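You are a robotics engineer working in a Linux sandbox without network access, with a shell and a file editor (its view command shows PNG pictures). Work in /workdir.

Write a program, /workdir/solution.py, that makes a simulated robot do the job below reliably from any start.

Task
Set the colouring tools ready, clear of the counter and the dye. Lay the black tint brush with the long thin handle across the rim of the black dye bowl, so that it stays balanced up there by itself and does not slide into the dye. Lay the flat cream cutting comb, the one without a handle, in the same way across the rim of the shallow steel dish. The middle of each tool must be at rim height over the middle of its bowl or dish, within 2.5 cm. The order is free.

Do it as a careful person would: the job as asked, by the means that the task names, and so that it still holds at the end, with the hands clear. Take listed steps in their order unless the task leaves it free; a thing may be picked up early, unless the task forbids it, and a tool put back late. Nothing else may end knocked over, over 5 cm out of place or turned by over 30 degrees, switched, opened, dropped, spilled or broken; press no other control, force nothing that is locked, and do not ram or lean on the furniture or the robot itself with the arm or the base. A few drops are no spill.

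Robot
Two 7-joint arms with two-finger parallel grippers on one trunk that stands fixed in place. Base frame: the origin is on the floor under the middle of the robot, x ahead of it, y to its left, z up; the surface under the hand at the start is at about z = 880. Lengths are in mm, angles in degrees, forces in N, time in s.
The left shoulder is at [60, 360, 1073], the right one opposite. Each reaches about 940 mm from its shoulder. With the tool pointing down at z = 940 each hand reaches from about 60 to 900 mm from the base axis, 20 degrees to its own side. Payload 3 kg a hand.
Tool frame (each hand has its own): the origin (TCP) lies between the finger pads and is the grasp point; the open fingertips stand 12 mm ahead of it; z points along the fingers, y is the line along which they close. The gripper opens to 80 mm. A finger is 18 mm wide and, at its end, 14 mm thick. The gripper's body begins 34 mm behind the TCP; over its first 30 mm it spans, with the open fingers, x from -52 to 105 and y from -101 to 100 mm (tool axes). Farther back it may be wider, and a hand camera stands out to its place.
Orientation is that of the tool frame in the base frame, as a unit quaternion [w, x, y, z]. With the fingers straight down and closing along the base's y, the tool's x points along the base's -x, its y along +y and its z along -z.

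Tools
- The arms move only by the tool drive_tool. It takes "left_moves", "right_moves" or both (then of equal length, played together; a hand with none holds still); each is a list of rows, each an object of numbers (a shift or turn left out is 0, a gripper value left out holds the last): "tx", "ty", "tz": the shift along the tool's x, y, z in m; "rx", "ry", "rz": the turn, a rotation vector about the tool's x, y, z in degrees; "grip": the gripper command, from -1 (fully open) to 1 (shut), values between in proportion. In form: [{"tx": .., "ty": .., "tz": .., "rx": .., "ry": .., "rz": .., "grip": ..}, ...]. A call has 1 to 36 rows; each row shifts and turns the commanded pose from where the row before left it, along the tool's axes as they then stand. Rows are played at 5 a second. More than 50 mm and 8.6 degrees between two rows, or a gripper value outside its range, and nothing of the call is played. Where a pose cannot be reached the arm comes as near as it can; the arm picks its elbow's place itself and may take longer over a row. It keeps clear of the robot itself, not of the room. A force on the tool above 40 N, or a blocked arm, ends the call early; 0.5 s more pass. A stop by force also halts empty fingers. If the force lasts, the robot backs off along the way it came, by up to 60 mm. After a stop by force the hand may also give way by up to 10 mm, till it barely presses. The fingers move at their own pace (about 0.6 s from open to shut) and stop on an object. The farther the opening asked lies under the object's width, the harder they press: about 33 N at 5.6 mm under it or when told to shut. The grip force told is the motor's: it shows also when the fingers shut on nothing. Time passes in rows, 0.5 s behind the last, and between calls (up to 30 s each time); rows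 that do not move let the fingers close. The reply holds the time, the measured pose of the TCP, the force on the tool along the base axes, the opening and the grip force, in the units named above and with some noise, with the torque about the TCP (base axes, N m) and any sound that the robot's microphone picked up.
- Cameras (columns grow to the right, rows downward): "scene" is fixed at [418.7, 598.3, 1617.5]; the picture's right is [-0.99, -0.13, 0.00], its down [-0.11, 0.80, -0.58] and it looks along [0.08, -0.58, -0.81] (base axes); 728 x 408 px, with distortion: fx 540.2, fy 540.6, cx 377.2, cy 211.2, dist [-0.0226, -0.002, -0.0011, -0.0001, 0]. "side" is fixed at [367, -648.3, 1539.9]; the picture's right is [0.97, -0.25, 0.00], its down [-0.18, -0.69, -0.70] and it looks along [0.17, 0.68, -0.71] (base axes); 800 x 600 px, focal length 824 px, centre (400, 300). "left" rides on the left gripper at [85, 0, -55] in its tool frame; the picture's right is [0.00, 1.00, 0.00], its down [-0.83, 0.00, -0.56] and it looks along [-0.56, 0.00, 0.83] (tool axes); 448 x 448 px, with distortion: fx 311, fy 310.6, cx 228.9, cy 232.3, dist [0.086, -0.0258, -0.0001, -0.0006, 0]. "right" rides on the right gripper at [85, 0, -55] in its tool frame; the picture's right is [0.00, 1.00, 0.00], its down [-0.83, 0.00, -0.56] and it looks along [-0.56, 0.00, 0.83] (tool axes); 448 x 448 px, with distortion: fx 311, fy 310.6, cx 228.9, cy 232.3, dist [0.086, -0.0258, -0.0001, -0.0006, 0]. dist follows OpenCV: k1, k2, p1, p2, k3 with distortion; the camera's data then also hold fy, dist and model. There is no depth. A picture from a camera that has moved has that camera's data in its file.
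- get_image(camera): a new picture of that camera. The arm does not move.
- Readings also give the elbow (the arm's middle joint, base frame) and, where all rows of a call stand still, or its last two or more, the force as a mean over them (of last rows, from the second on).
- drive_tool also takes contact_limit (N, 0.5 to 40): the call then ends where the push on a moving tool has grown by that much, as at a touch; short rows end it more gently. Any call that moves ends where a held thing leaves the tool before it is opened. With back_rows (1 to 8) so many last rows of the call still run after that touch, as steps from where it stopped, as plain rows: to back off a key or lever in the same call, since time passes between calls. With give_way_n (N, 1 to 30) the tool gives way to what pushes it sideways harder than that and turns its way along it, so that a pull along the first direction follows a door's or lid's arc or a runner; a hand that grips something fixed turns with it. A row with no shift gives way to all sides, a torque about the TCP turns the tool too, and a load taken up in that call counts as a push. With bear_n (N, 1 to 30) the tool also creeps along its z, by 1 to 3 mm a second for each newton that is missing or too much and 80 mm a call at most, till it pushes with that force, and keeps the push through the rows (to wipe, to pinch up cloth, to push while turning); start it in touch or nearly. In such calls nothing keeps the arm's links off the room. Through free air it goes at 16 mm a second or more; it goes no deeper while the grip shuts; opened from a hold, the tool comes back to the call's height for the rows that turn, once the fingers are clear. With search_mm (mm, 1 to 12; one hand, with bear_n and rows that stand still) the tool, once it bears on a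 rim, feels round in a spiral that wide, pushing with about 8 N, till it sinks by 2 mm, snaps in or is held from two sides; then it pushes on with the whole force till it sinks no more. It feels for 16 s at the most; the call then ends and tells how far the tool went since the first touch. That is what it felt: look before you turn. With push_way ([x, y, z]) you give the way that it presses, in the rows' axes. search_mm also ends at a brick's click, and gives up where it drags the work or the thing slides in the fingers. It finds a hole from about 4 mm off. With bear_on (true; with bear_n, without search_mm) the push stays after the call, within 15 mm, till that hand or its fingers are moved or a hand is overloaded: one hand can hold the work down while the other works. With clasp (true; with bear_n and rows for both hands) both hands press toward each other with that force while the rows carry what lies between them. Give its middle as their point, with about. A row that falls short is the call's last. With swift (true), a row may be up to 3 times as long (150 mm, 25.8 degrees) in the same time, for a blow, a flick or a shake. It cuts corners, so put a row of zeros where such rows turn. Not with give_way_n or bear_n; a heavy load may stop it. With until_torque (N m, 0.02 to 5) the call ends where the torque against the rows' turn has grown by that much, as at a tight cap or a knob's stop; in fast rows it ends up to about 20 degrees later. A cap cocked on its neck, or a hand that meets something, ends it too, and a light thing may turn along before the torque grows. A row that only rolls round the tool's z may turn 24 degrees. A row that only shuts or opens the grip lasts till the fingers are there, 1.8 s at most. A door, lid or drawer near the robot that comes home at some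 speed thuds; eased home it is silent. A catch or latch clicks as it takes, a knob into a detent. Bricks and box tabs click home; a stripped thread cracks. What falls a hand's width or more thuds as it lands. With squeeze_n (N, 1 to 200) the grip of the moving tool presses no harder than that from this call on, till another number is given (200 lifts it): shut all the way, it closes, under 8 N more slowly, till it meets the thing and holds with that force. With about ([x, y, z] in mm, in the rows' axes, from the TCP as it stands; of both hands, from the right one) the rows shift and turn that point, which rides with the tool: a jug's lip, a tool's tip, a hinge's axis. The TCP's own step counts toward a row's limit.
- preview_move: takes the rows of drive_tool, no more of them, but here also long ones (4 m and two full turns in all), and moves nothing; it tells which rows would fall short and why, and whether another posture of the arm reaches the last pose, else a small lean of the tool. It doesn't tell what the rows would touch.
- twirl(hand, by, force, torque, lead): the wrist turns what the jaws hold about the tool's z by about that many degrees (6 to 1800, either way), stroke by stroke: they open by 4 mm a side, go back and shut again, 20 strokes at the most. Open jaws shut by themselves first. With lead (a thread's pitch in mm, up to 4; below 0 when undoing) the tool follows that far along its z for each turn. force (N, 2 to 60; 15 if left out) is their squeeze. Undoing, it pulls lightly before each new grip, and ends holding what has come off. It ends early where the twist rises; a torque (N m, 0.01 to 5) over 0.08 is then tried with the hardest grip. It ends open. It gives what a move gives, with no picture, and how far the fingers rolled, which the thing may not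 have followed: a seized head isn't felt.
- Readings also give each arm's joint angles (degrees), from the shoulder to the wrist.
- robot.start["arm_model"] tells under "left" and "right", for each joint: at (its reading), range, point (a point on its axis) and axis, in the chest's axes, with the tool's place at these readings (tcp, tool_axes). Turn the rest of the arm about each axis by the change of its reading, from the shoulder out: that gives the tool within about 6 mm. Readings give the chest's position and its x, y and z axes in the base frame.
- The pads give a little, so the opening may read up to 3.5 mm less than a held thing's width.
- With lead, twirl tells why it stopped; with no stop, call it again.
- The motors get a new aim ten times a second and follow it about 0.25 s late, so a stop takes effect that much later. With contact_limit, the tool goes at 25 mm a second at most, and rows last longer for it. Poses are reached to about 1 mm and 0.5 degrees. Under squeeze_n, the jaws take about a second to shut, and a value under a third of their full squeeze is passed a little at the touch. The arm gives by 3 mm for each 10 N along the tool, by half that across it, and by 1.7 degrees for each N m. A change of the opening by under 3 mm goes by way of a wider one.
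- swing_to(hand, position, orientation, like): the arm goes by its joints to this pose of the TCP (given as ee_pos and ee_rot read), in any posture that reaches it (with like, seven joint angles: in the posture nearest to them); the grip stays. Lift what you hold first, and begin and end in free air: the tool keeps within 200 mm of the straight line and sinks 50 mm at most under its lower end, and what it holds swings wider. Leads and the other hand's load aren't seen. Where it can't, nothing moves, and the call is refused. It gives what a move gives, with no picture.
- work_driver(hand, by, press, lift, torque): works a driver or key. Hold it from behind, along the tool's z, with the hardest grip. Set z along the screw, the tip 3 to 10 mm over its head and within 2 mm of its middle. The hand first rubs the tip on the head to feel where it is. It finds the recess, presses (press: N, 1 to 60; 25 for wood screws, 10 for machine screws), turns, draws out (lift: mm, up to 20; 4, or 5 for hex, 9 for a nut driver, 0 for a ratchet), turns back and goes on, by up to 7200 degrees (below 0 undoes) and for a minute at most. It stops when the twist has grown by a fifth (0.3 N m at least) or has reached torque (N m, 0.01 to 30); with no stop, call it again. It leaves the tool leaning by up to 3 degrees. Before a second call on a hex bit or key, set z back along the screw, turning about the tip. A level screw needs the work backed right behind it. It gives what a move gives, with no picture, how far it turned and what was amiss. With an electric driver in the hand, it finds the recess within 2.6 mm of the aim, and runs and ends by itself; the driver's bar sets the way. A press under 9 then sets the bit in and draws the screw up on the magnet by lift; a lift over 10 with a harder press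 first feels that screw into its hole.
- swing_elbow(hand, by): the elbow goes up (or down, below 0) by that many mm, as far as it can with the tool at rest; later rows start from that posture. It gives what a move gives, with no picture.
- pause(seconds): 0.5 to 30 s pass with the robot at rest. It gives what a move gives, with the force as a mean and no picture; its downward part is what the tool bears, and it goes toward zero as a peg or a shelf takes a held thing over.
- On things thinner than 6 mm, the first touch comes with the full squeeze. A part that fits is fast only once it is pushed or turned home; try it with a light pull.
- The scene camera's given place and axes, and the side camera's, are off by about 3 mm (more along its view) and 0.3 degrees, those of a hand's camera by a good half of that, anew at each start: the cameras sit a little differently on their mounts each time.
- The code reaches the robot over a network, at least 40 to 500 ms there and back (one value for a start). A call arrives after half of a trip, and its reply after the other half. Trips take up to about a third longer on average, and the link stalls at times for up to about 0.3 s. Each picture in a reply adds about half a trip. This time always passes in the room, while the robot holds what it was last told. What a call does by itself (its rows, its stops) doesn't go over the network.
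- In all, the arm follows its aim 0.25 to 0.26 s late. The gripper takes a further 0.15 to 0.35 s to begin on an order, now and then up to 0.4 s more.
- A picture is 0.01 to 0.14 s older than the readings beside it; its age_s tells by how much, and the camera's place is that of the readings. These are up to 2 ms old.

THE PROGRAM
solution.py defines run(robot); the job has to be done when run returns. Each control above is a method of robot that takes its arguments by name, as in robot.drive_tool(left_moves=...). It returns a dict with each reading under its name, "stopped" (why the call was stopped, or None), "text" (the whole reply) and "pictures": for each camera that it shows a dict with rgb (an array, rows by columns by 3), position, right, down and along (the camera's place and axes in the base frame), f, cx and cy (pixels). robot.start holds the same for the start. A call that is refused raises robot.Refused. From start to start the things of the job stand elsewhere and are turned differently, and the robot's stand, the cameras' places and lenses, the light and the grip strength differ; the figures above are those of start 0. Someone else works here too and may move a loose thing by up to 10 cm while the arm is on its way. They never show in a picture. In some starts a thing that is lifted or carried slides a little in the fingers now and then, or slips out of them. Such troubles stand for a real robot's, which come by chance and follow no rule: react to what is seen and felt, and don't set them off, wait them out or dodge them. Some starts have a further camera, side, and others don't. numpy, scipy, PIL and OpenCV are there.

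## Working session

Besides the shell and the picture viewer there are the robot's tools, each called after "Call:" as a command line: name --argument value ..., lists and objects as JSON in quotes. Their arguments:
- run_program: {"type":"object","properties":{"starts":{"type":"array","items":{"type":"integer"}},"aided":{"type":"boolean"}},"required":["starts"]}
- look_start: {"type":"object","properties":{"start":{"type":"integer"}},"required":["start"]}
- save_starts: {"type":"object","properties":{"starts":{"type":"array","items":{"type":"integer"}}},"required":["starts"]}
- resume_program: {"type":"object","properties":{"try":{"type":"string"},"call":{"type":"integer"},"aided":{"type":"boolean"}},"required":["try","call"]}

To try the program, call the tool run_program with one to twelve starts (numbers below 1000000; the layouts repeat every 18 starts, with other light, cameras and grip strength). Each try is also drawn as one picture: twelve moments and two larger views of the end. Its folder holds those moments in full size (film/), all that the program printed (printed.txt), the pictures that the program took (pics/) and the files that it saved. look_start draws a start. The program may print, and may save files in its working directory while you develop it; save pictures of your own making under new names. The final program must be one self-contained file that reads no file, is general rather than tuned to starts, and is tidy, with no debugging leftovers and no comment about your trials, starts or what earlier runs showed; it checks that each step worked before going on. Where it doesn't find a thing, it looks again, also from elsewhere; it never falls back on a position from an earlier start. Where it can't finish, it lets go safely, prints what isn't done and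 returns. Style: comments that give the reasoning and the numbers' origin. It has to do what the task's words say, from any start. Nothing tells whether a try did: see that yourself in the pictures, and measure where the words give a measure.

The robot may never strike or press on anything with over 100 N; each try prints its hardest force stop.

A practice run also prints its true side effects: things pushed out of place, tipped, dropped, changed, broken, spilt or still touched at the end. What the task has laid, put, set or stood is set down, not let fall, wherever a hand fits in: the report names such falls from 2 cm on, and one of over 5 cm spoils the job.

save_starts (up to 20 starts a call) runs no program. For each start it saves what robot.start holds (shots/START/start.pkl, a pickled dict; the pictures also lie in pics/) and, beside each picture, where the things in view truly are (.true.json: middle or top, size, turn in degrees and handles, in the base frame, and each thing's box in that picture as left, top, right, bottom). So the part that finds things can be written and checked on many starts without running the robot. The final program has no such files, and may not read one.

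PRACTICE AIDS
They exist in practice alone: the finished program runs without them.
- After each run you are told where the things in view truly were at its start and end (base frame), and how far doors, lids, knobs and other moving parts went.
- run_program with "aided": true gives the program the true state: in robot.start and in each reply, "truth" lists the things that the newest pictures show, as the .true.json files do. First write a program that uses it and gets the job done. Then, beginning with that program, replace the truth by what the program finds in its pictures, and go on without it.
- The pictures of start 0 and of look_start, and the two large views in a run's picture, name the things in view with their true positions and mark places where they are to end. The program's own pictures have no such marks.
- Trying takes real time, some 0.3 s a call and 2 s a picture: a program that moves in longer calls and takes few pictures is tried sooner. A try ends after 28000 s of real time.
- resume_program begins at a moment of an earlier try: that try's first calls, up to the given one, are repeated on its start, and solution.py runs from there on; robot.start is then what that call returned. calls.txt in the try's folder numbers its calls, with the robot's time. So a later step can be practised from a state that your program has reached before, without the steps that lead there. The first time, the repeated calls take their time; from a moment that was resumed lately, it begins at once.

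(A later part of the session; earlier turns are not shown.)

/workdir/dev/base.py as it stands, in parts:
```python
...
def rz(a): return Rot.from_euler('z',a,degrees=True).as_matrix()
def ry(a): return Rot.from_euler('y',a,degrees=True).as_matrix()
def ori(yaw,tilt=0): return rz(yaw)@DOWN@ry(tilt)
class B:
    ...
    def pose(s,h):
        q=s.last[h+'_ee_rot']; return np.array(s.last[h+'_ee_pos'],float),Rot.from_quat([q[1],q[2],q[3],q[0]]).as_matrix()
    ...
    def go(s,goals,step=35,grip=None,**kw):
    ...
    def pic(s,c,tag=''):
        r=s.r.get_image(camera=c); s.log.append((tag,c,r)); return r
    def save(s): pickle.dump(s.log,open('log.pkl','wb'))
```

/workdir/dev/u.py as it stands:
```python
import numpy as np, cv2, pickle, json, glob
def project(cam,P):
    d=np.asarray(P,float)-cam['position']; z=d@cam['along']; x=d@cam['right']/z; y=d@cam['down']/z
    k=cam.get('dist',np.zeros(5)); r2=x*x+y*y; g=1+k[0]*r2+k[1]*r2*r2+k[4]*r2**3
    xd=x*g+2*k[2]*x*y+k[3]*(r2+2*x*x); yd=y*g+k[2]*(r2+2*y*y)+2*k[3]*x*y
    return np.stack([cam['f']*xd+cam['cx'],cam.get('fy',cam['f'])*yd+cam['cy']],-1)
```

View /workdir/v/z.png

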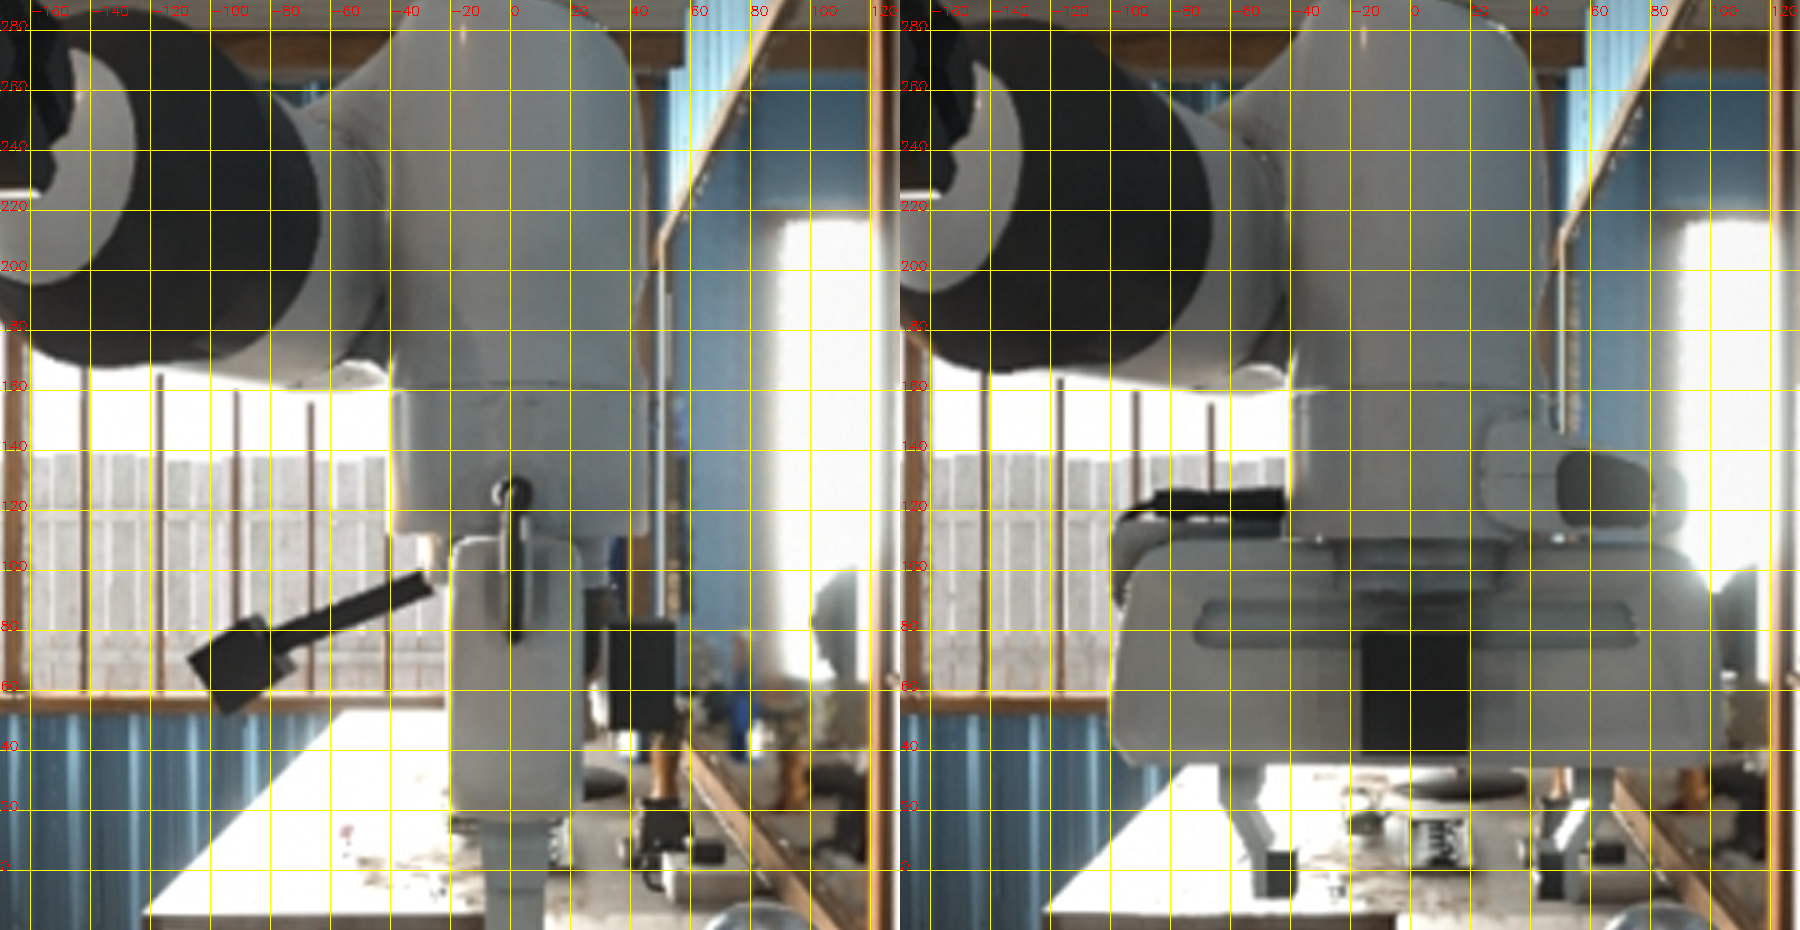

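```bash
cd /workdir
cat dev/base.py > solution.py; cat >> solution.py <<'E'
def run(robot):
    b=B(robot)
    pl,_=b.pose('left'); pr,_=b.pose('right')
    b.go({'left':([pl[0],pl[1],1210],ori(0)),'right':([pr[0],pr[1],1210],ori(0))})
    for k in range(5):
        b.go({'left':([550,310-70*k,1210],ori(0,10)),'right':([550,-30-70*k,1210],ori(0,10))})
        b.pic('left','survey'); b.pic('right','survey')
    b.save()
E
```

```text
(no output)
```

Call:
run_program --starts '[18,19,20,21,22,23]' --aided true

```text
start 18: the program ran to its end; ended at 13 s after 16 calls; force stops 0; side effects: tint brush lies in tint bowl, not on its rim; picture: runs/003_start18/film.png
truly, at the start (base frame, mm): tint brush middle [550.0, -230.0, 884.0], turned -90.0 degrees; tint bowl middle [680.0, -180.0, 908.0], turned -90.0 degrees; cutting comb middle [530.0, 256.0, 882.0], turned -78.0 degrees; coin dish middle [694.0, 4.0, 895.0], turned -93.0 degrees; pomade lid middle [729.0, 235.0, 1071.0], turned -90.0 degrees; pomade tin middle [729.0, 235.0, 1057.0], turned -90.0 degrees; tin lid middle [735.0, 244.0, 1037.0], turned -122.0 degrees; alum stick middle [758.0, 288.0, 1056.0], turned -90.0 degrees; lid middle [715.0, 154.0, 1004.0], turned -124.0 degrees; lid middle [728.0, 386.0, 1010.0], turned -119.0 degrees; milk powder tin middle [735.0, 244.0, 959.0], turned -122.0 degrees; lotion bottle middle [715.0, 154.0, 944.0], turned -124.0 degrees; clipper oil bottle middle [728.0, 386.0, 949.0], turned -119.0 degrees; handled comb middle [817.0, 293.0, 987.0], turned -30.0 degrees; power strip switch middle [429.0, -317.0, 849.0], turned to 14.0 degrees (shut -14.0, open 14.0); handled comb middle [840.0, 314.0, 1003.0], turned -33.0 degrees
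truly, at the end (base frame, mm): tint brush middle [550.0, -230.0, 884.0], turned -90.0 degrees; tint bowl middle [680.0, -180.0, 908.0], turned -90.0 degrees; cutting comb middle [530.0, 256.0, 882.0], turned -78.0 degrees; coin dish middle [694.0, 4.0, 895.0], turned -93.0 degrees; lid middle [715.0, 154.0, 1004.0], turned -124.0 degrees; hair spray can button middle [832.0, 118.0, 1149.0], slid to -0.0 (shut 0.0, open 3.0); pomade lid middle [729.0, 235.0, 1071.0], turned -90.0 degrees; pomade tin middle [729.0, 235.0, 1057.0], turned -90.0 degrees; orange hair clip jaw middle [539.0, 52.0, 892.0], turned to -0.0 degrees (shut 0.0, open 30.0); tin lid middle [735.0, 244.0, 1037.0], turned -122.0 degrees; hair clip middle [540.0, 50.0, 881.0], turned -65.0 degrees; lotion bottle middle [715.0, 154.0, 944.0], turned -124.0 degrees; hair spray can middle [832.0, 118.0, 1010.0], turned -123.0 degrees; alum stick middle [758.0, 288.0, 1056.0], turned -90.0 degrees; power strip switch middle [429.0, -317.0, 849.0], turned to 14.0 degrees (shut -14.0, open 14.0); milk powder tin middle [735.0, 244.0, 959.0], turned -122.0 degrees
truly, parts that move: power strip switch turns from -14 (shut) to 14 (open) degrees: 14 at the start, 14 to 14 on the way, 14 at the end; hair spray can button slides from 0 (shut) to 3 (open) mm: -0 at the start, -0 to -0 on the way, -0 at the end; orange hair clip jaw turns from 0 (shut) to 30 (open) degrees: -0 at the start, -0 to -0 on the way, -0 at the end; black hair clipper taper lever turns from 0 (shut) to 50 (open) degrees: -0 at the start, -0 to -0 on the way, -0 at the end
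go left [ 580.6  261.8 1210. ] err [-0.7 -0.4  0.4] 0.0 t 1.5 None [] [6.2, -6.1, 4.3, 105.0, 0.5, 81.0, 10.4] [0.4, 0.4, 0.0] 80.0
go right [ 552.9 -302.3 1210. ] err [-0.8  0.1  0.5] 0.11 t 1.5 None [] [2.9, -12.1, 3.4, 111.5, 0.7, 80.5, 6.1] [0.3, 0.4, 0.0] 80.0
go left [ 550  310 1210] err [ 1.   0.7 -0.7] 0.16 t 3.8 None [] [3.9, -5.6, 1.4, 102.9, 1.0, 92.6, 5.1] [0.1, 0.0, 0.1] 80.0
go right [ 550  -30 1210] err [ 1.5 -0.3 -1.1] 0.33 t 3.8 None [] [16.7, 12.8, 17.8, 80.8, 1.8, 95.5, 34.7] [-0.2, 0.1, -0.4] 80.0
go left [ 550  240 1210] err [-0.5 -0.4  0.1] 0.27 t 5.7 None [] [7.3, -3.7, 5.5, 100.7, 2.3, 92.9, 12.6] [-0.1, 1.0, -0.4] 80.0
go right [ 550 -100 1210] err [-0.4 -0.6  1.1] 0.53 t 5.7 None [] [12.0, 4.8, 14.9, 90.6, 3.5, 93.3, 27.0] [-0.5, 0.9, 0.4] 80.0
go left [ 550  170 1210] err [0.7 2.  0.8] 0.35 t 8.2 None [] [10.5, -0.3, 9.0, 96.7, 3.6, 92.8, 19.5] [-0.1, -1.0, -0.1] 80.0
go right [ 550 -170 1210] err [ 1.4  1.3 -1. ] 0.68 t 8.2 None [] [8.4, 0.3, 11.7, 96.2, 3.0, 93.2, 19.5] [-0.2, -0.2, 0.6] 80.0
go left [ 550  100 1210] err [-0.7 -1.5  1.4] 0.42 t 10.3 None [] [14.4, 5.3, 12.6, 89.9, 3.7, 94.1, 27.1] [1.2, -0.2, 0.5] 80.0
go right [ 550 -240 1210] err [-1.3  0.6  1.2] 0.38 t 10.3 None [] [4.8, -3.9, 7.8, 100.7, 2.7, 93.1, 12.7] [-0.4, 0.8, 0.0] 80.0
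go left [ 550   30 1210] err [ 1.4  0.5 -1.4] 0.35 t 12.4 None [] [18.7, 12.4, 15.4, 81.3, 2.2, 95.0, 34.3] [0.2, 0.2, -0.4] 80.0
go right [ 550 -310 1210] err [-0.7 -1.1 -1.2] 0.26 t 12.4 None [] [1.4, -6.1, 3.7, 103.5, 1.4, 92.4, 5.0] [0.2, -1.0, 0.3] 80.0

start 19: the program ran to its end; ended at 14 s after 16 calls; force stops 0; side effects: tint brush lies in tint bowl, not on its rim; picture: runs/003_start19/film.png
truly, at the start (base frame, mm): tint brush middle [600.0, -230.0, 884.0], turned -90.0 degrees; tint bowl middle [730.0, -180.0, 908.0], turned -90.0 degrees; cutting comb middle [599.0, 193.0, 882.0], turned -78.0 degrees; coin dish middle [803.0, -17.0, 895.0], turned -93.0 degrees; pomade lid middle [779.0, 235.0, 1071.0], turned -90.0 degrees; pomade tin middle [779.0, 235.0, 1057.0], turned -90.0 degrees; tin lid middle [785.0, 244.0, 1037.0], turned -122.0 degrees; alum stick middle [808.0, 288.0, 1056.0], turned -90.0 degrees; lid middle [765.0, 154.0, 1004.0], turned -124.0 degrees; lid middle [778.0, 386.0, 1010.0], turned -119.0 degrees; milk powder tin middle [785.0, 244.0, 959.0], turned -122.0 degrees; lotion bottle middle [765.0, 154.0, 944.0], turned -124.0 degrees; hair spray can button middle [882.0, 117.0, 1149.0], slid to -0.0 (shut 0.0, open 3.0); handled comb middle [867.0, 293.0, 987.0], turned -30.0 degrees; clipper oil bottle middle [778.0, 386.0, 949.0], turned -119.0 degrees; handled comb middle [890.0, 314.0, 1003.0], turned -33.0 degrees
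truly, at the end (base frame, mm): tint brush middle [600.0, -230.0, 884.0], turned -90.0 degrees; tint bowl middle [730.0, -180.0, 908.0], turned -90.0 degrees; cutting comb middle [599.0, 193.0, 882.0], turned -78.0 degrees; coin dish middle [803.0, -17.0, 895.0], turned -93.0 degrees; lid middle [765.0, 154.0, 1004.0], turned -124.0 degrees; orange hair clip jaw middle [589.0, 52.0, 892.0], turned to -0.0 degrees (shut 0.0, open 30.0); hair clip middle [590.0, 50.0, 881.0], turned -65.0 degrees; pomade lid middle [779.0, 235.0, 1071.0], turned -90.0 degrees; pomade tin middle [779.0, 235.0, 1057.0], turned -90.0 degrees; hair spray can button middle [882.0, 117.0, 1149.0], slid to -0.0 (shut 0.0, open 3.0); tin lid middle [785.0, 244.0, 1037.0], turned -122.0 degrees; lotion bottle middle [765.0, 154.0, 944.0], turned -124.0 degrees; power strip switch middle [479.0, -317.0, 849.0], turned to 14.0 degrees (shut -14.0, open 14.0); phone charger middle [456.0, -357.0, 838.0], turned -90.0 degrees; power adapter middle [458.0, -414.0, 848.0], turned -90.0 degrees; alum stick middle [808.0, 288.0, 1056.0], turned -90.0 degrees
truly, parts that move: hair spray can button slides from 0 (shut) to 3 (open) mm: -0 at the start, -0 to -0 on the way, -0 at the end; orange hair clip jaw turns from 0 (shut) to 30 (open) degrees: -0 at the start, -0 to -0 on the way, -0 at the end; black hair clipper taper lever turns from 0 (shut) to 50 (open) degrees: -0 at the start, -0 to -0 on the way, -0 at the end; power strip switch turns from -14 (shut) to 14 (open) degrees: 14 at the start, 14 to 14 on the way, 14 at the end
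go left [ 608.   258.6 1210. ] err [-0.2 -0.9 -0.3] 0.0 t 0.9 None [] [8.2, -1.0, 2.4, 99.3, 0.0, 81.7, 10.5] [0.4, 0.0, 0.5] 79.8
go right [ 465.  -265.8 1210. ] err [0.4 0.2 0.3] 0.0 t 0.9 None [] [5.9, -26.1, 5.8, 124.5, 2.6, 81.5, 10.7] [0.8, -0.3, 0.0] 80.0
go left [ 550  310 1210] err [ 0.3 -0.1  0.5] 0.16 t 4.0 None [] [5.8, -5.7, -0.3, 102.9, 0.8, 92.8, 5.3] [0.1, -0.3, 0.5] 79.8
go right [ 550  -30 1210] err [ 0.  -0.3 -2.1] 0.26 t 4.0 None [] [15.4, 12.3, 19.3, 81.9, 1.5, 94.6, 34.9] [0.9, 0.4, -0.3] 80.0
go left [ 550  240 1210] err [ 1.7  1.8 -0.2] 0.12 t 5.8 None [] [9.0, -3.5, 3.6, 100.5, 2.3, 92.9, 12.5] [-0.5, 0.7, 0.0] 79.8
go right [ 550 -100 1210] err [-1.7 -2.5  2.2] 0.42 t 5.8 None [] [10.6, 4.8, 16.3, 90.5, 3.3, 94.0, 26.5] [-0.3, 1.0, 0.0] 80.0
go left [ 550  170 1210] err [ 0.1  0.7 -0.3] 0.12 t 8.6 None [] [12.4, -0.2, 7.3, 96.7, 3.4, 92.9, 19.6] [-0.8, -0.2, 1.3] 79.8
go right [ 550 -170 1210] err [ 1.8  3.5 -0.6] 0.33 t 8.6 None [] [7.1, 0.6, 13.1, 95.7, 3.3, 93.4, 20.3] [-0.1, 0.1, 0.2] 80.0
go left [ 550  100 1210] err [-2.2 -1.5  1. ] 0.12 t 10.8 None [] [16.1, 4.8, 10.9, 90.4, 3.6, 93.7, 27.0] [0.0, 0.0, 0.3] 79.8
go right [ 550 -240 1210] err [-0.9 -1.9  0.4] 0.39 t 10.8 None [] [3.3, -4.2, 9.0, 101.2, 2.8, 92.5, 12.3] [-0.8, -0.1, 0.0] 80.0
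go left [ 550   30 1210] err [0.8 0.8 0.1] 0.12 t 13.3 None [] [20.1, 12.3, 13.7, 81.1, 2.7, 95.3, 33.8] [0.0, -0.1, -0.1] 79.8
go right [ 550 -310 1210] err [-0.1  2.5 -0.5] 0.46 t 13.3 None [] [0.3, -5.6, 5.2, 102.9, 1.2, 92.9, 5.0] [0.1, -0.3, -0.6] 80.0

start 20: the program ran to its end; ended at 14 s after 16 calls; force stops 0; side effects: tint brush lies in tint bowl, not on its rim; picture: runs/003_start20/film.png
truly, at the start (base frame, mm): tint brush middle [550.0, -230.0, 884.0], turned -90.0 degrees; tint bowl middle [680.0, -180.0, 908.0], turned -90.0 degrees; cutting comb middle [566.0, 235.0, 882.0], turned -78.0 degrees; coin dish middle [766.0, -12.0, 895.0], turned 1.0 degrees; pomade lid middle [729.0, 235.0, 1071.0], turned -90.0 degrees; pomade tin middle [729.0, 235.0, 1057.0], turned -90.0 degrees; tin lid middle [735.0, 244.0, 1037.0], turned -122.0 degrees; lid middle [715.0, 154.0, 1004.0], turned -124.0 degrees; alum stick middle [758.0, 288.0, 1056.0], turned -90.0 degrees; milk powder tin middle [735.0, 244.0, 959.0], turned -122.0 degrees; lid middle [728.0, 386.0, 1010.0], turned -119.0 degrees; lotion bottle middle [715.0, 154.0, 944.0], turned -124.0 degrees; handled comb middle [817.0, 293.0, 987.0], turned -30.0 degrees; hair spray can button middle [832.0, 118.0, 1149.0], slid to -0.0 (shut 0.0, open 3.0); clipper oil bottle middle [728.0, 386.0, 949.0], turned -119.0 degrees; handled comb middle [840.0, 314.0, 1003.0], turned -33.0 degrees
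truly, at the end (base frame, mm): tint brush middle [550.0, -230.0, 884.0], turned -90.0 degrees; tint bowl middle [680.0, -180.0, 908.0], turned -90.0 degrees; cutting comb middle [566.0, 235.0, 882.0], turned -78.0 degrees; coin dish middle [766.0, -12.0, 895.0], turned 1.0 degrees; lid middle [715.0, 154.0, 1004.0], turned -124.0 degrees; hair spray can button middle [832.0, 118.0, 1149.0], slid to -0.0 (shut 0.0, open 3.0); pomade lid middle [729.0, 235.0, 1071.0], turned -90.0 degrees; pomade tin middle [729.0, 235.0, 1057.0], turned -90.0 degrees; orange hair clip jaw middle [539.0, 52.0, 892.0], turned to -0.0 degrees (shut 0.0, open 30.0); hair clip middle [540.0, 50.0, 881.0], turned -65.0 degrees; tin lid middle [735.0, 244.0, 1037.0], turned -122.0 degrees; lotion bottle middle [715.0, 154.0, 944.0], turned -124.0 degrees; hair spray can middle [832.0, 118.0, 1010.0], turned -123.0 degrees; alum stick middle [758.0, 288.0, 1056.0], turned -90.0 degrees; power strip switch middle [429.0, -317.0, 849.0], turned to 14.0 degrees (shut -14.0, open 14.0); milk powder tin middle [735.0, 244.0, 959.0], turned -122.0 degrees
truly, parts that move: hair spray can button slides from 0 (shut) to 3 (open) mm: -0 at the start, -0 to -0 on the way, -0 at the end; orange hair clip jaw turns from 0 (shut) to 30 (open) degrees: -0 at the start, -0 to -0 on the way, -0 at the end; black hair clipper taper lever turns from 0 (shut) to 50 (open) degrees: -0 at the start, -0 to -0 on the way, -0 at the end; power strip switch turns from -14 (shut) to 14 (open) degrees: 14 at the start, 14 to 14 on the way, 14 at the end
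go left [ 578.8  235.5 1210. ] err [-0.6  0.  -0.7] 0.11 t 1.4 None [] [6.5, -5.5, 6.7, 104.5, 0.6, 80.9, 13.1] [-0.1, 0.1, -0.5] 80.0
go right [ 534.7 -274.1 1210. ] err [-0.7  0.7 -1. ] 0.0 t 1.4 None [] [5.5, -14.5, 4.3, 114.2, 1.1, 80.2, 9.5] [0.1, 0.1, 0.3] 79.8
go left [ 550  310 1210] err [-0.1 -1.3  0.5] 0.29 t 3.5 None [] [3.0, -5.9, 2.4, 103.1, 1.3, 92.6, 5.5] [0.3, -0.5, 0.1] 80.0
go right [ 550  -30 1210] err [ 0.2 -0.5  1.8] 0.19 t 3.5 None [] [17.2, 12.6, 17.3, 80.7, 1.9, 95.7, 34.3] [0.8, -0.3, -0.3] 79.8
go left [ 550  240 1210] err [ 0.5  1.2 -1.4] 0.57 t 6.4 None [] [6.3, -3.5, 6.2, 100.6, 2.5, 93.1, 12.1] [0.3, 0.4, -0.6] 80.0
go right [ 550 -100 1210] err [0.9 0.4 0.1] 0.36 t 6.4 None [] [12.7, 5.3, 14.4, 90.1, 3.3, 93.7, 27.3] [0.2, -0.2, 1.0] 79.8
go left [ 550  170 1210] err [0.8 0.1 0.7] 0.42 t 8.7 None [] [9.8, -0.3, 10.0, 96.6, 3.4, 92.8, 19.9] [-0.3, -0.3, 0.7] 80.0
go right [ 550 -170 1210] err [-0.8  0.  -0.9] 0.36 t 8.7 None [] [8.9, -0.3, 11.0, 96.9, 3.5, 92.8, 19.5] [-0.1, -0.6, 0.9] 79.8
go left [ 550  100 1210] err [-0.9  0.7  1.2] 0.35 t 11.0 None [] [13.5, 4.7, 13.4, 90.7, 3.4, 93.4, 26.7] [-0.6, -0.9, -0.7] 80.0
go right [ 550 -240 1210] err [-0.5 -1.1  0.7] 0.29 t 11.0 None [] [5.3, -4.0, 7.1, 100.9, 2.7, 92.7, 12.5] [-0.1, -0.7, 0.2] 79.8
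go left [ 550   30 1210] err [-1.1 -0.3 -1.4] 0.35 t 13.4 None [] [18.0, 12.4, 16.4, 81.3, 2.2, 95.4, 34.3] [0.0, -0.3, -0.8] 80.0
go right [ 550 -310 1210] err [0.6 0.7 0.9] 0.29 t 13.4 None [] [2.0, -5.7, 3.3, 102.8, 1.3, 92.7, 5.4] [0.5, 0.2, -0.3] 79.8

start 21: the program ran to its end; ended at 14 s after 16 calls; force stops 0; side effects: tint brush lies in tint bowl, not on its rim; picture: runs/003_start21/film.png
truly, at the start (base frame, mm): tint brush middle [550.0, -180.0, 884.0], turned -90.0 degrees; tint bowl middle [680.0, -130.0, 908.0], turned -90.0 degrees; cutting comb middle [588.0, 283.0, 882.0], turned -78.0 degrees; coin dish middle [761.0, 36.0, 895.0], turned -11.0 degrees; pomade lid middle [729.0, 285.0, 1071.0], turned -90.0 degrees; pomade tin middle [729.0, 285.0, 1057.0], turned -90.0 degrees; tin lid middle [735.0, 294.0, 1037.0], turned -122.0 degrees; lid middle [715.0, 204.0, 1004.0], turned -124.0 degrees; alum stick middle [758.0, 338.0, 1056.0], turned -90.0 degrees; hair spray can button middle [832.0, 168.0, 1149.0], slid to -0.0 (shut 0.0, open 3.0); lotion bottle middle [715.0, 204.0, 944.0], turned -124.0 degrees; milk powder tin middle [735.0, 294.0, 959.0], turned -122.0 degrees; hair spray can middle [832.0, 168.0, 1010.0], turned -123.0 degrees; handled comb middle [817.0, 343.0, 987.0], turned -30.0 degrees; lid middle [728.0, 436.0, 1010.0], turned -119.0 degrees; handled comb middle [840.0, 364.0, 1003.0], turned -33.0 degrees
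truly, at the end (base frame, mm): tint brush middle [550.0, -180.0, 884.0], turned -90.0 degrees; tint bowl middle [680.0, -130.0, 908.0], turned -90.0 degrees; cutting comb middle [588.0, 283.0, 882.0], turned -78.0 degrees; coin dish middle [761.0, 36.0, 895.0], turned -11.0 degrees; lid middle [715.0, 204.0, 1004.0], turned -124.0 degrees; hair spray can button middle [832.0, 168.0, 1149.0], slid to -0.0 (shut 0.0, open 3.0); orange hair clip jaw middle [539.0, 102.0, 892.0], turned to -0.0 degrees (shut 0.0, open 30.0); hair clip middle [540.0, 100.0, 881.0], turned -65.0 degrees; pomade lid middle [729.0, 285.0, 1071.0], turned -90.0 degrees; pomade tin middle [729.0, 285.0, 1057.0], turned -90.0 degrees; lotion bottle middle [715.0, 204.0, 944.0], turned -124.0 degrees; tin lid middle [735.0, 294.0, 1037.0], turned -122.0 degrees; hair spray can middle [832.0, 168.0, 1010.0], turned -123.0 degrees; power strip switch middle [429.0, -267.0, 849.0], turned to 14.0 degrees (shut -14.0, open 14.0); power adapter middle [409.0, -364.0, 848.0], turned -90.0 degrees; phone charger middle [406.0, -307.0, 838.0], turned -90.0 degrees
truly, parts that move: hair spray can button slides from 0 (shut) to 3 (open) mm: -0 at the start, -0 to -0 on the way, -0 at the end; orange hair clip jaw turns from 0 (shut) to 30 (open) degrees: -0 at the start, -0 to -0 on the way, -0 at the end; power strip switch turns from -14 (shut) to 14 (open) degrees: 14 at the start, 14 to 14 on the way, 14 at the end
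go left [ 652.8  235.7 1210. ] err [-0.1 -0.1  0. ] 0.0 t 1.4 None [] [7.3, 8.2, 5.1, 87.6, -0.7, 84.2, 12.3] [0.9, 1.3, -0.1] 79.7
go right [ 610.2 -283.5 1210. ] err [-0.4 -0.3  0.8] 0.0 t 1.4 None [] [5.2, -1.4, 2.7, 99.6, 0.1, 81.8, 7.9] [-0.1, 0.4, -0.8] 80.1
go left [ 550  310 1210] err [ 1.6 -0.2  1.1] 0.41 t 4.4 None [] [3.5, -5.6, 1.7, 102.7, 1.2, 92.7, 5.0] [0.8, 0.2, -0.5] 79.7
go right [ 550  -30 1210] err [ 1.9  0.  -2.1] 0.41 t 4.4 None [] [19.0, 12.3, 15.0, 81.5, 2.5, 94.6, 34.1] [-0.2, 0.1, 1.0] 80.1
go left [ 550  240 1210] err [ 0.8 -1.3 -2.5] 0.52 t 7.0 None [] [7.0, -3.5, 5.8, 100.8, 2.4, 92.6, 13.1] [0.0, -0.5, 1.0] 79.7
go right [ 550 -100 1210] err [-0.6  1.4  0.2] 0.42 t 7.0 None [] [14.8, 5.4, 12.4, 89.8, 3.3, 94.1, 26.9] [-0.8, 0.2, -0.2] 80.1
go left [ 550  170 1210] err [-1.4  1.6  1.4] 0.36 t 9.4 None [] [10.3, -0.3, 9.5, 96.6, 3.2, 93.4, 19.6] [-0.1, -0.7, -0.7] 79.7
go right [ 550 -170 1210] err [-0.5 -2.   1.4] 0.33 t 9.4 None [] [10.8, -0.2, 8.8, 96.3, 3.3, 93.5, 19.3] [0.1, -0.5, -0.1] 80.1
go left [ 550  100 1210] err [-1.6 -1.1  0.8] 0.21 t 11.3 None [] [14.1, 4.8, 13.0, 90.6, 3.5, 93.5, 27.0] [-0.1, -0.3, 0.2] 79.7
go right [ 550 -240 1210] err [ 1.2 -0.6  0.2] 0.41 t 11.3 None [] [7.4, -3.8, 5.2, 100.8, 2.6, 92.4, 12.6] [1.2, -0.2, -0.2] 80.1
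go left [ 550   30 1210] err [-0.4  3.1 -0.2] 0.47 t 13.6 None [] [18.1, 12.0, 15.7, 81.7, 2.8, 95.2, 33.7] [1.1, -0.2, 0.8] 79.7
go right [ 550 -310 1210] err [-0.8  2.1 -1.5] 0.37 t 13.6 None [] [4.1, -5.9, 1.5, 103.4, 0.9, 92.4, 5.6] [-0.8, 0.1, -0.5] 80.1

start 22: the program ran to its end; ended at 10 s after 16 calls; force stops 0; side effects: tint brush lies in tint bowl, not on its rim; picture: runs/003_start22/film.png
truly, at the start (base frame, mm): tint brush middle [600.0, -230.0, 884.0], turned -90.0 degrees; tint bowl middle [730.0, -180.0, 908.0], turned -90.0 degrees; cutting comb middle [560.0, 241.0, 882.0], turned -78.0 degrees; coin dish middle [793.0, -20.0, 895.0], turned 83.0 degrees; pomade lid middle [779.0, 235.0, 1071.0], turned -90.0 degrees; pomade tin middle [779.0, 235.0, 1057.0], turned -90.0 degrees; lid middle [765.0, 154.0, 1004.0], turned -124.0 degrees; tin lid middle [785.0, 244.0, 1037.0], turned -122.0 degrees; alum stick middle [808.0, 288.0, 1056.0], turned -90.0 degrees; lotion bottle middle [765.0, 154.0, 944.0], turned -124.0 degrees; milk powder tin middle [785.0, 244.0, 959.0], turned -122.0 degrees; hair spray can button middle [882.0, 118.0, 1149.0], slid to -0.0 (shut 0.0, open 3.0); lid middle [778.0, 386.0, 1010.0], turned -119.0 degrees; hair spray can middle [882.0, 118.0, 1010.0], turned -123.0 degrees; handled comb middle [867.0, 293.0, 987.0], turned -30.0 degrees; orange hair clip jaw middle [589.0, 52.0, 892.0], turned to -0.0 degrees (shut 0.0, open 30.0)
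truly, at the end (base frame, mm): tint brush middle [600.0, -230.0, 884.0], turned -90.0 degrees; tint bowl middle [730.0, -180.0, 908.0], turned -90.0 degrees; cutting comb middle [560.0, 241.0, 882.0], turned -78.0 degrees; coin dish middle [793.0, -20.0, 895.0], turned 83.0 degrees; lid middle [765.0, 154.0, 1004.0], turned -124.0 degrees; orange hair clip jaw middle [589.0, 52.0, 892.0], turned to -0.0 degrees (shut 0.0, open 30.0); hair clip middle [590.0, 50.0, 881.0], turned -65.0 degrees; pomade lid middle [779.0, 235.0, 1071.0], turned -90.0 degrees; pomade tin middle [779.0, 235.0, 1057.0], turned -90.0 degrees; hair spray can button middle [882.0, 118.0, 1149.0], slid to -0.0 (shut 0.0, open 3.0); tin lid middle [785.0, 244.0, 1037.0], turned -122.0 degrees; lotion bottle middle [765.0, 154.0, 944.0], turned -124.0 degrees; power strip switch middle [479.0, -317.0, 849.0], turned to 14.0 degrees (shut -14.0, open 14.0); phone charger middle [456.0, -357.0, 838.0], turned -90.0 degrees; power adapter middle [459.0, -414.0, 848.0], turned -90.0 degrees; alum stick middle [808.0, 288.0, 1056.0], turned -90.0 degrees
truly, parts that move: hair spray can button slides from 0 (shut) to 3 (open) mm: -0 at the start, -0 to -0 on the way, -0 at the end; orange hair clip jaw turns from 0 (shut) to 30 (open) degrees: -0 at the start, -0 to -0 on the way, -0 at the end; black hair clipper taper lever turns from 0 (shut) to 50 (open) degrees: -0 at the start, -0 to -0 on the way, -0 at the end; power strip switch turns from -14 (shut) to 14 (open) degrees: 14 at the start, 14 to 14 on the way, 14 at the end
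go left [ 665.4  191.  1210. ] err [-1.5  0.7 -0.1] 0.0 t 1.2 None [] [11.1, 12.6, 5.2, 81.7, -1.1, 85.7, 16.3] [0.1, -0.8, -0.4] 79.9
go right [ 498.  -281.8 1210. ] err [ 1.  -0.3  0.2] 0.0 t 1.2 None [] [4.8, -20.8, 4.4, 120.1, 1.6, 80.7, 8.7] [-0.4, 0.1, 0.2] 80.1
go left [ 550  310 1210] err [ 1.8 -0.3  0.8] 0.27 t 3.5 None [] [5.0, -5.4, 0.4, 102.5, 1.0, 92.9, 5.6] [-0.9, 0.1, 0.5] 79.9
go right [ 550  -30 1210] err [-2.3  2.6 -0.1] 0.35 t 3.5 None [] [16.4, 12.4, 18.6, 81.3, 1.6, 95.2, 35.2] [0.8, -1.0, -0.1] 80.1
go left [ 550  240 1210] err [-0.1  2.7 -0.2] 0.39 t 4.9 None [] [8.3, -3.7, 4.2, 100.6, 2.3, 93.1, 12.1] [-0.2, 0.2, 0.1] 79.9
go right [ 550 -100 1210] err [-0.8  0.3 -1.1] 0.57 t 4.9 None [] [11.4, 4.8, 15.5, 90.9, 3.8, 93.1, 26.8] [0.1, 1.3, 0.4] 80.1
go left [ 550  170 1210] err [ 1.3 -2.   1. ] 0.59 t 6.4 None [] [11.8, -0.2, 8.1, 96.6, 3.6, 92.5, 19.7] [-0.1, -0.1, -0.3] 79.9
go right [ 550 -170 1210] err [ 2.  -2.   0.6] 0.17 t 6.4 None [] [7.6, 0.0, 12.0, 96.3, 3.3, 93.0, 19.4] [-0.5, -0.5, 0.1] 80.1
go left [ 550  100 1210] err [ 0.5 -1.4 -0.2] 0.15 t 7.7 None [] [15.5, 5.5, 11.6, 89.7, 3.4, 93.9, 27.1] [0.9, 0.2, -1.2] 79.9
go right [ 550 -240 1210] err [0.5 0.6 0.1] 0.61 t 7.7 None [] [4.2, -3.3, 8.3, 100.2, 2.6, 93.4, 12.2] [0.0, 0.6, 0.8] 80.1
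go left [ 550   30 1210] err [0.2 0.5 0.2] 0.15 t 9.2 None [] [19.7, 12.3, 14.4, 81.1, 2.6, 95.4, 33.9] [-0.3, -0.4, 0.1] 79.9
go right [ 550 -310 1210] err [ 1.1 -0.6  0.4] 0.26 t 9.2 None [] [0.8, -5.6, 4.3, 102.8, 1.2, 92.8, 4.8] [-0.8, -0.2, 0.5] 80.1

start 23: the program ran to its end; ended at 11 s after 16 calls; force stops 0; side effects: tint brush lies in tint bowl, not on its rim; picture: runs/003_start23/film.png
truly, at the start (base frame, mm): tint brush middle [650.0, -230.0, 884.0], turned -90.0 degrees; tint bowl middle [780.0, -180.0, 908.0], turned -90.0 degrees; cutting comb middle [587.0, 265.0, 882.0], turned -78.0 degrees; coin dish middle [831.0, -6.0, 895.0], turned 80.0 degrees; pomade lid middle [829.0, 235.0, 1071.0], turned -90.0 degrees; pomade tin middle [829.0, 235.0, 1057.0], turned -90.0 degrees; lid middle [815.0, 154.0, 1004.0], turned -124.0 degrees; tin lid middle [835.0, 244.0, 1037.0], turned -122.0 degrees; power strip switch middle [529.0, -317.0, 849.0], turned to 14.0 degrees (shut -14.0, open 14.0); orange hair clip jaw middle [639.0, 52.0, 892.0], turned to -0.0 degrees (shut 0.0, open 30.0); hair clip middle [640.0, 50.0, 881.0], turned -65.0 degrees; alum stick middle [858.0, 288.0, 1056.0], turned -90.0 degrees; phone charger middle [506.0, -357.0, 838.0], turned -90.0 degrees; lotion bottle middle [815.0, 154.0, 944.0], turned -124.0 degrees; power adapter middle [508.0, -414.0, 848.0], turned -90.0 degrees; milk powder tin middle [835.0, 244.0, 959.0], turned -122.0 degrees
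truly, at the end (base frame, mm): tint brush middle [650.0, -230.0, 884.0], turned -90.0 degrees; tint bowl middle [780.0, -180.0, 908.0], turned -90.0 degrees; cutting comb middle [587.0, 265.0, 882.0], turned -78.0 degrees; coin dish middle [831.0, -6.0, 895.0], turned 80.0 degrees; orange hair clip jaw middle [639.0, 52.0, 892.0], turned to -0.0 degrees (shut 0.0, open 30.0); hair clip middle [640.0, 50.0, 881.0], turned -65.0 degrees; lid middle [815.0, 154.0, 1004.0], turned -124.0 degrees; power strip switch middle [529.0, -317.0, 849.0], turned to 14.0 degrees (shut -14.0, open 14.0); pomade lid middle [829.0, 235.0, 1071.0], turned -90.0 degrees; pomade tin middle [829.0, 235.0, 1057.0], turned -90.0 degrees; phone charger middle [506.0, -357.0, 838.0], turned -90.0 degrees; power adapter middle [508.0, -414.0, 848.0], turned -90.0 degrees; tin lid middle [835.0, 244.0, 1037.0], turned -122.0 degrees; hair spray can button middle [932.0, 117.0, 1149.0], slid to -0.0 (shut 0.0, open 3.0); lotion bottle middle [815.0, 154.0, 944.0], turned -124.0 degrees; lamp plug middle [513.0, -468.0, 850.0], turned -90.0 degrees
truly, parts that move: power strip switch turns from -14 (shut) to 14 (open) degrees: 14 at the start, 14 to 14 on the way, 14 at the end; orange hair clip jaw turns from 0 (shut) to 30 (open) degrees: -0 at the start, -0 to -0 on the way, -0 at the end; hair spray can button slides from 0 (shut) to 3 (open) mm: -0 at the start, -0 to -0 on the way, -0 at the end; black hair clipper taper lever turns from 0 (shut) to 50 (open) degrees: -0 at the start, -0 to -0 on the way, -0 at the end; black hair clipper switch slides from 0 (shut) to 9 (open) mm: -0 at the start, -0 to -0 on the way, -0 at the end
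go left [ 557.2  183.  1210. ] err [ 1.1 -0.2 -1.1] 0.0 t 1.0 None [] [14.3, -6.1, 5.0, 105.3, 0.5, 80.7, 19.1] [-0.4, 0.1, 0.3] 79.8
go right [ 504.4 -211.2 1210. ] err [1.2 0.  0.6] 0.11 t 1.0 None [] [7.4, -16.8, 9.5, 116.0, 2.8, 80.5, 16.1] [-0.2, -0.3, 0.2] 79.9
go left [ 550  310 1210] err [-1.3 -1.4 -0.4] 0.13 t 3.5 None [] [8.2, -6.0, -2.4, 103.4, 0.8, 92.5, 5.8] [-0.1, 0.3, 0.2] 79.8
go right [ 550  -30 1210] err [-1.6 -0.1  0.4] 0.33 t 3.5 None [] [15.7, 12.4, 19.0, 81.3, 1.7, 95.4, 34.9] [0.1, 1.1, -0.5] 79.9
go left [ 550  240 1210] err [ 1.7  1.6 -1.1] 0.13 t 5.5 None [] [11.2, -3.6, 1.4, 100.8, 2.3, 92.5, 12.5] [0.0, -0.3, 0.5] 79.8
go right [ 550 -100 1210] err [-0.1  0.1  0.8] 0.41 t 5.5 None [] [11.0, 5.2, 16.1, 90.2, 3.3, 93.7, 26.7] [0.8, -0.6, 0.1] 79.9
go left [ 550  170 1210] err [-3.   0.4  0.5] 0.5 t 7.6 None [] [14.6, -0.4, 5.3, 96.7, 3.4, 93.5, 19.8] [1.2, 0.9, 0.6] 79.8
go right [ 550 -170 1210] err [0.9 2.3 0.1] 0.27 t 7.6 None [] [7.3, 0.3, 12.8, 96.0, 3.3, 93.3, 20.1] [0.9, 0.0, -1.0] 79.9
go left [ 550  100 1210] err [-0.6 -0.3  3.2] 0.12 t 9.1 None [] [18.1, 5.0, 8.8, 89.8, 3.6, 94.1, 26.8] [-0.2, 0.6, -1.0] 79.8
go right [ 550 -240 1210] err [-0.1 -2.  -1.5] 0.36 t 9.1 None [] [3.6, -4.1, 8.7, 101.4, 2.6, 92.2, 12.1] [-0.4, -0.5, 0.4] 79.9
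go left [ 550   30 1210] err [ 2.9 -1.2 -2.2] 0.52 t 10.4 None [] [21.9, 12.2, 11.6, 81.5, 3.3, 94.4, 33.4] [-0.3, -0.7, -0.4] 79.8
go right [ 550 -310 1210] err [0.9 2.4 1.5] 0.1 t 10.4 None [] [0.5, -5.5, 4.9, 102.4, 1.4, 93.1, 5.3] [0.4, -0.7, -1.1] 79.9
```

```bash
cd /workdir
cat >> dev/u.py <<'E'
def survey(d):
    L=pickle.load(open(d+'/log.pkl','rb'))
    V={'left':[],'right':[]}; T={}
    for tag,c,r in L:
        if tag=='survey':
            V[c].append(r['pictures'][c])
            for t in r.get('truth',[]): T[t['name']+('' if t['name'] not in('lid','handled comb') else str(t['centre'][1]))]=t
    return V,T
def tile(ims,n):
    h=max(i.shape[0] for i in ims); w=max(i.shape[1] for i in ims)
    o=[]
    for i in ims:
        if i.ndim==2: i=np.dstack([i]*3)
        o.append(cv2.copyMakeBorder(i.astype('u1'),0,h-i.shape[0],0,w-i.shape[1],0))
    while len(o)%n: o.append(np.zeros_like(o[0]))
    return np.vstack([np.hstack(o[i:i+n]) for i in range(0,len(o),n)])
def show(ims,n,name='v/z.png'): cv2.imwrite('/workdir/'+name,tile(ims,n)[...,::-1])
E
cat > dev/st.py <<'E'
import sys; sys.path.insert(0,'dev')
from u import *
import time
def stereo(a,b,N=448):
    base=b['position']-a['position']
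    if base@a['right']<0: a,b,base=b,a,-base
    B=np.linalg.norm(base); ex=base/B; ez=a['along']+b['along']; ez=ez-ex*(ez@ex); ez/=np.linalg.norm(ez); ey=np.cross(ez,ex)
    f=a['f']; c=N/2; D=128
    u,v=np.meshgrid((np.arange(-D,N)-c)/f,(np.arange(N)-c)/f)
    rays=u[...,None]*ex+v[...,None]*ey+ez
    ims=[];oks=[]
    for cam in (a,b):
        uv=project(cam,cam['position']+rays).astype('f4')
        ims.append(cv2.remap(cam['rgb'],uv[...,0],uv[...,1],cv2.INTER_LINEAR))
        H,W=cam['rgb'].shape[:2]
        oks.append((uv[...,0]>2)&(uv[...,0]<W-3)&(uv[...,1]>2)&(uv[...,1]<H-3)&~((uv[...,1]>305)&(np.abs(uv[...,0]-cam['cx'])>100)))
    m=cv2.StereoSGBM_create(0,D,5,P1=8*3*25,P2=32*3*25,disp12MaxDiff=1,uniquenessRatio=10,speckleWindowSize=100,speckleRange=1,mode=cv2.STEREO_SGBM_MODE_HH)
    d=m.compute(*ims)/16.
    cols=np.clip(np.round(np.arange(N+D)[None]-d).astype(int),0,N+D-1)
    ok=(d>10)&oks[0]&np.take_along_axis(oks[1],cols,1)
    P=a['position']+rays*(f*B/np.maximum(d,1))[...,None]
    return P,ok,ims[0]
if __name__=='__main__':
    V,T=survey(sys.argv[1]); out=[]
    for c in V:
        for i in (0,2,3) if c=='left' else (1,):
            t=time.time(); P,ok,im=stereo(V[c][i],V[c][i+1]); print(time.time()-t)
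            z=cv2.applyColorMap(np.clip((P[...,2]-860)*1.2,0,255).astype('u1'),cv2.COLORMAP_TURBO)[...,::-1].copy(); z[~ok]=255
            out+=[im[:,128:],z[:,128:]]
    show(out,4)
E
python3 dev/st.py runs/003_start20
```

```text
0.4411027431488037
0.3110513687133789
0.2521064281463623
0.2364206314086914
```

View /workdir/v/z.png

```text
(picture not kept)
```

```bash
cd /workdir
cat > dev/hm.py <<'E'
import sys; sys.path.insert(0,'dev')
from st import *
X0,Y0,C=380,-600,4; NX,NY=170,310
def hmap(V):
    H=[]
    for c in V:
        for a,b in zip(V[c],V[c][1:]):
            P,ok,_=stereo(a,b); P=P[ok]
            i=((P[:,0]-X0)/C).astype(int); j=((P[:,1]-Y0)/C).astype(int); k=(i>=0)&(i<NX)&(j>=0)&(j<NY)&(P[:,2]>860)
            h=np.zeros((NX,NY),'f4'); np.maximum.at(h,(i[k],j[k]),P[k,2]-860)
            H.append(cv2.dilate(h,np.ones((3,3))))
    H=np.sort(np.array(H),0)
    return H[-1],H[-2]
out=[]
for d in sys.argv[1:]:
    V,T=survey(d)
    for h in hmap(V):
        z=cv2.applyColorMap(np.clip(h*1.2,0,255).astype('u1'),cv2.COLORMAP_TURBO)[...,::-1].copy(); z[h==0]=255
        z=cv2.resize(z,None,fx=3,fy=3,interpolation=cv2.INTER_NEAREST)
        for n,t in T.items():
            if n in('tint bowl','coin dish','tin lid','lotion bottle','hair spray can','clipper oil bottle'):
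                cv2.circle(z,(int((t['centre'][1]-Y0)/C*3),int((t['centre'][0]-X0)/C*3)),int(t['size'][0]/2/C*3),(0,0,0),1)
        out.append(z)
show(out,2)
E
python3 dev/hm.py runs/003_start20 runs/003_start23
```

```text
(no output)
```

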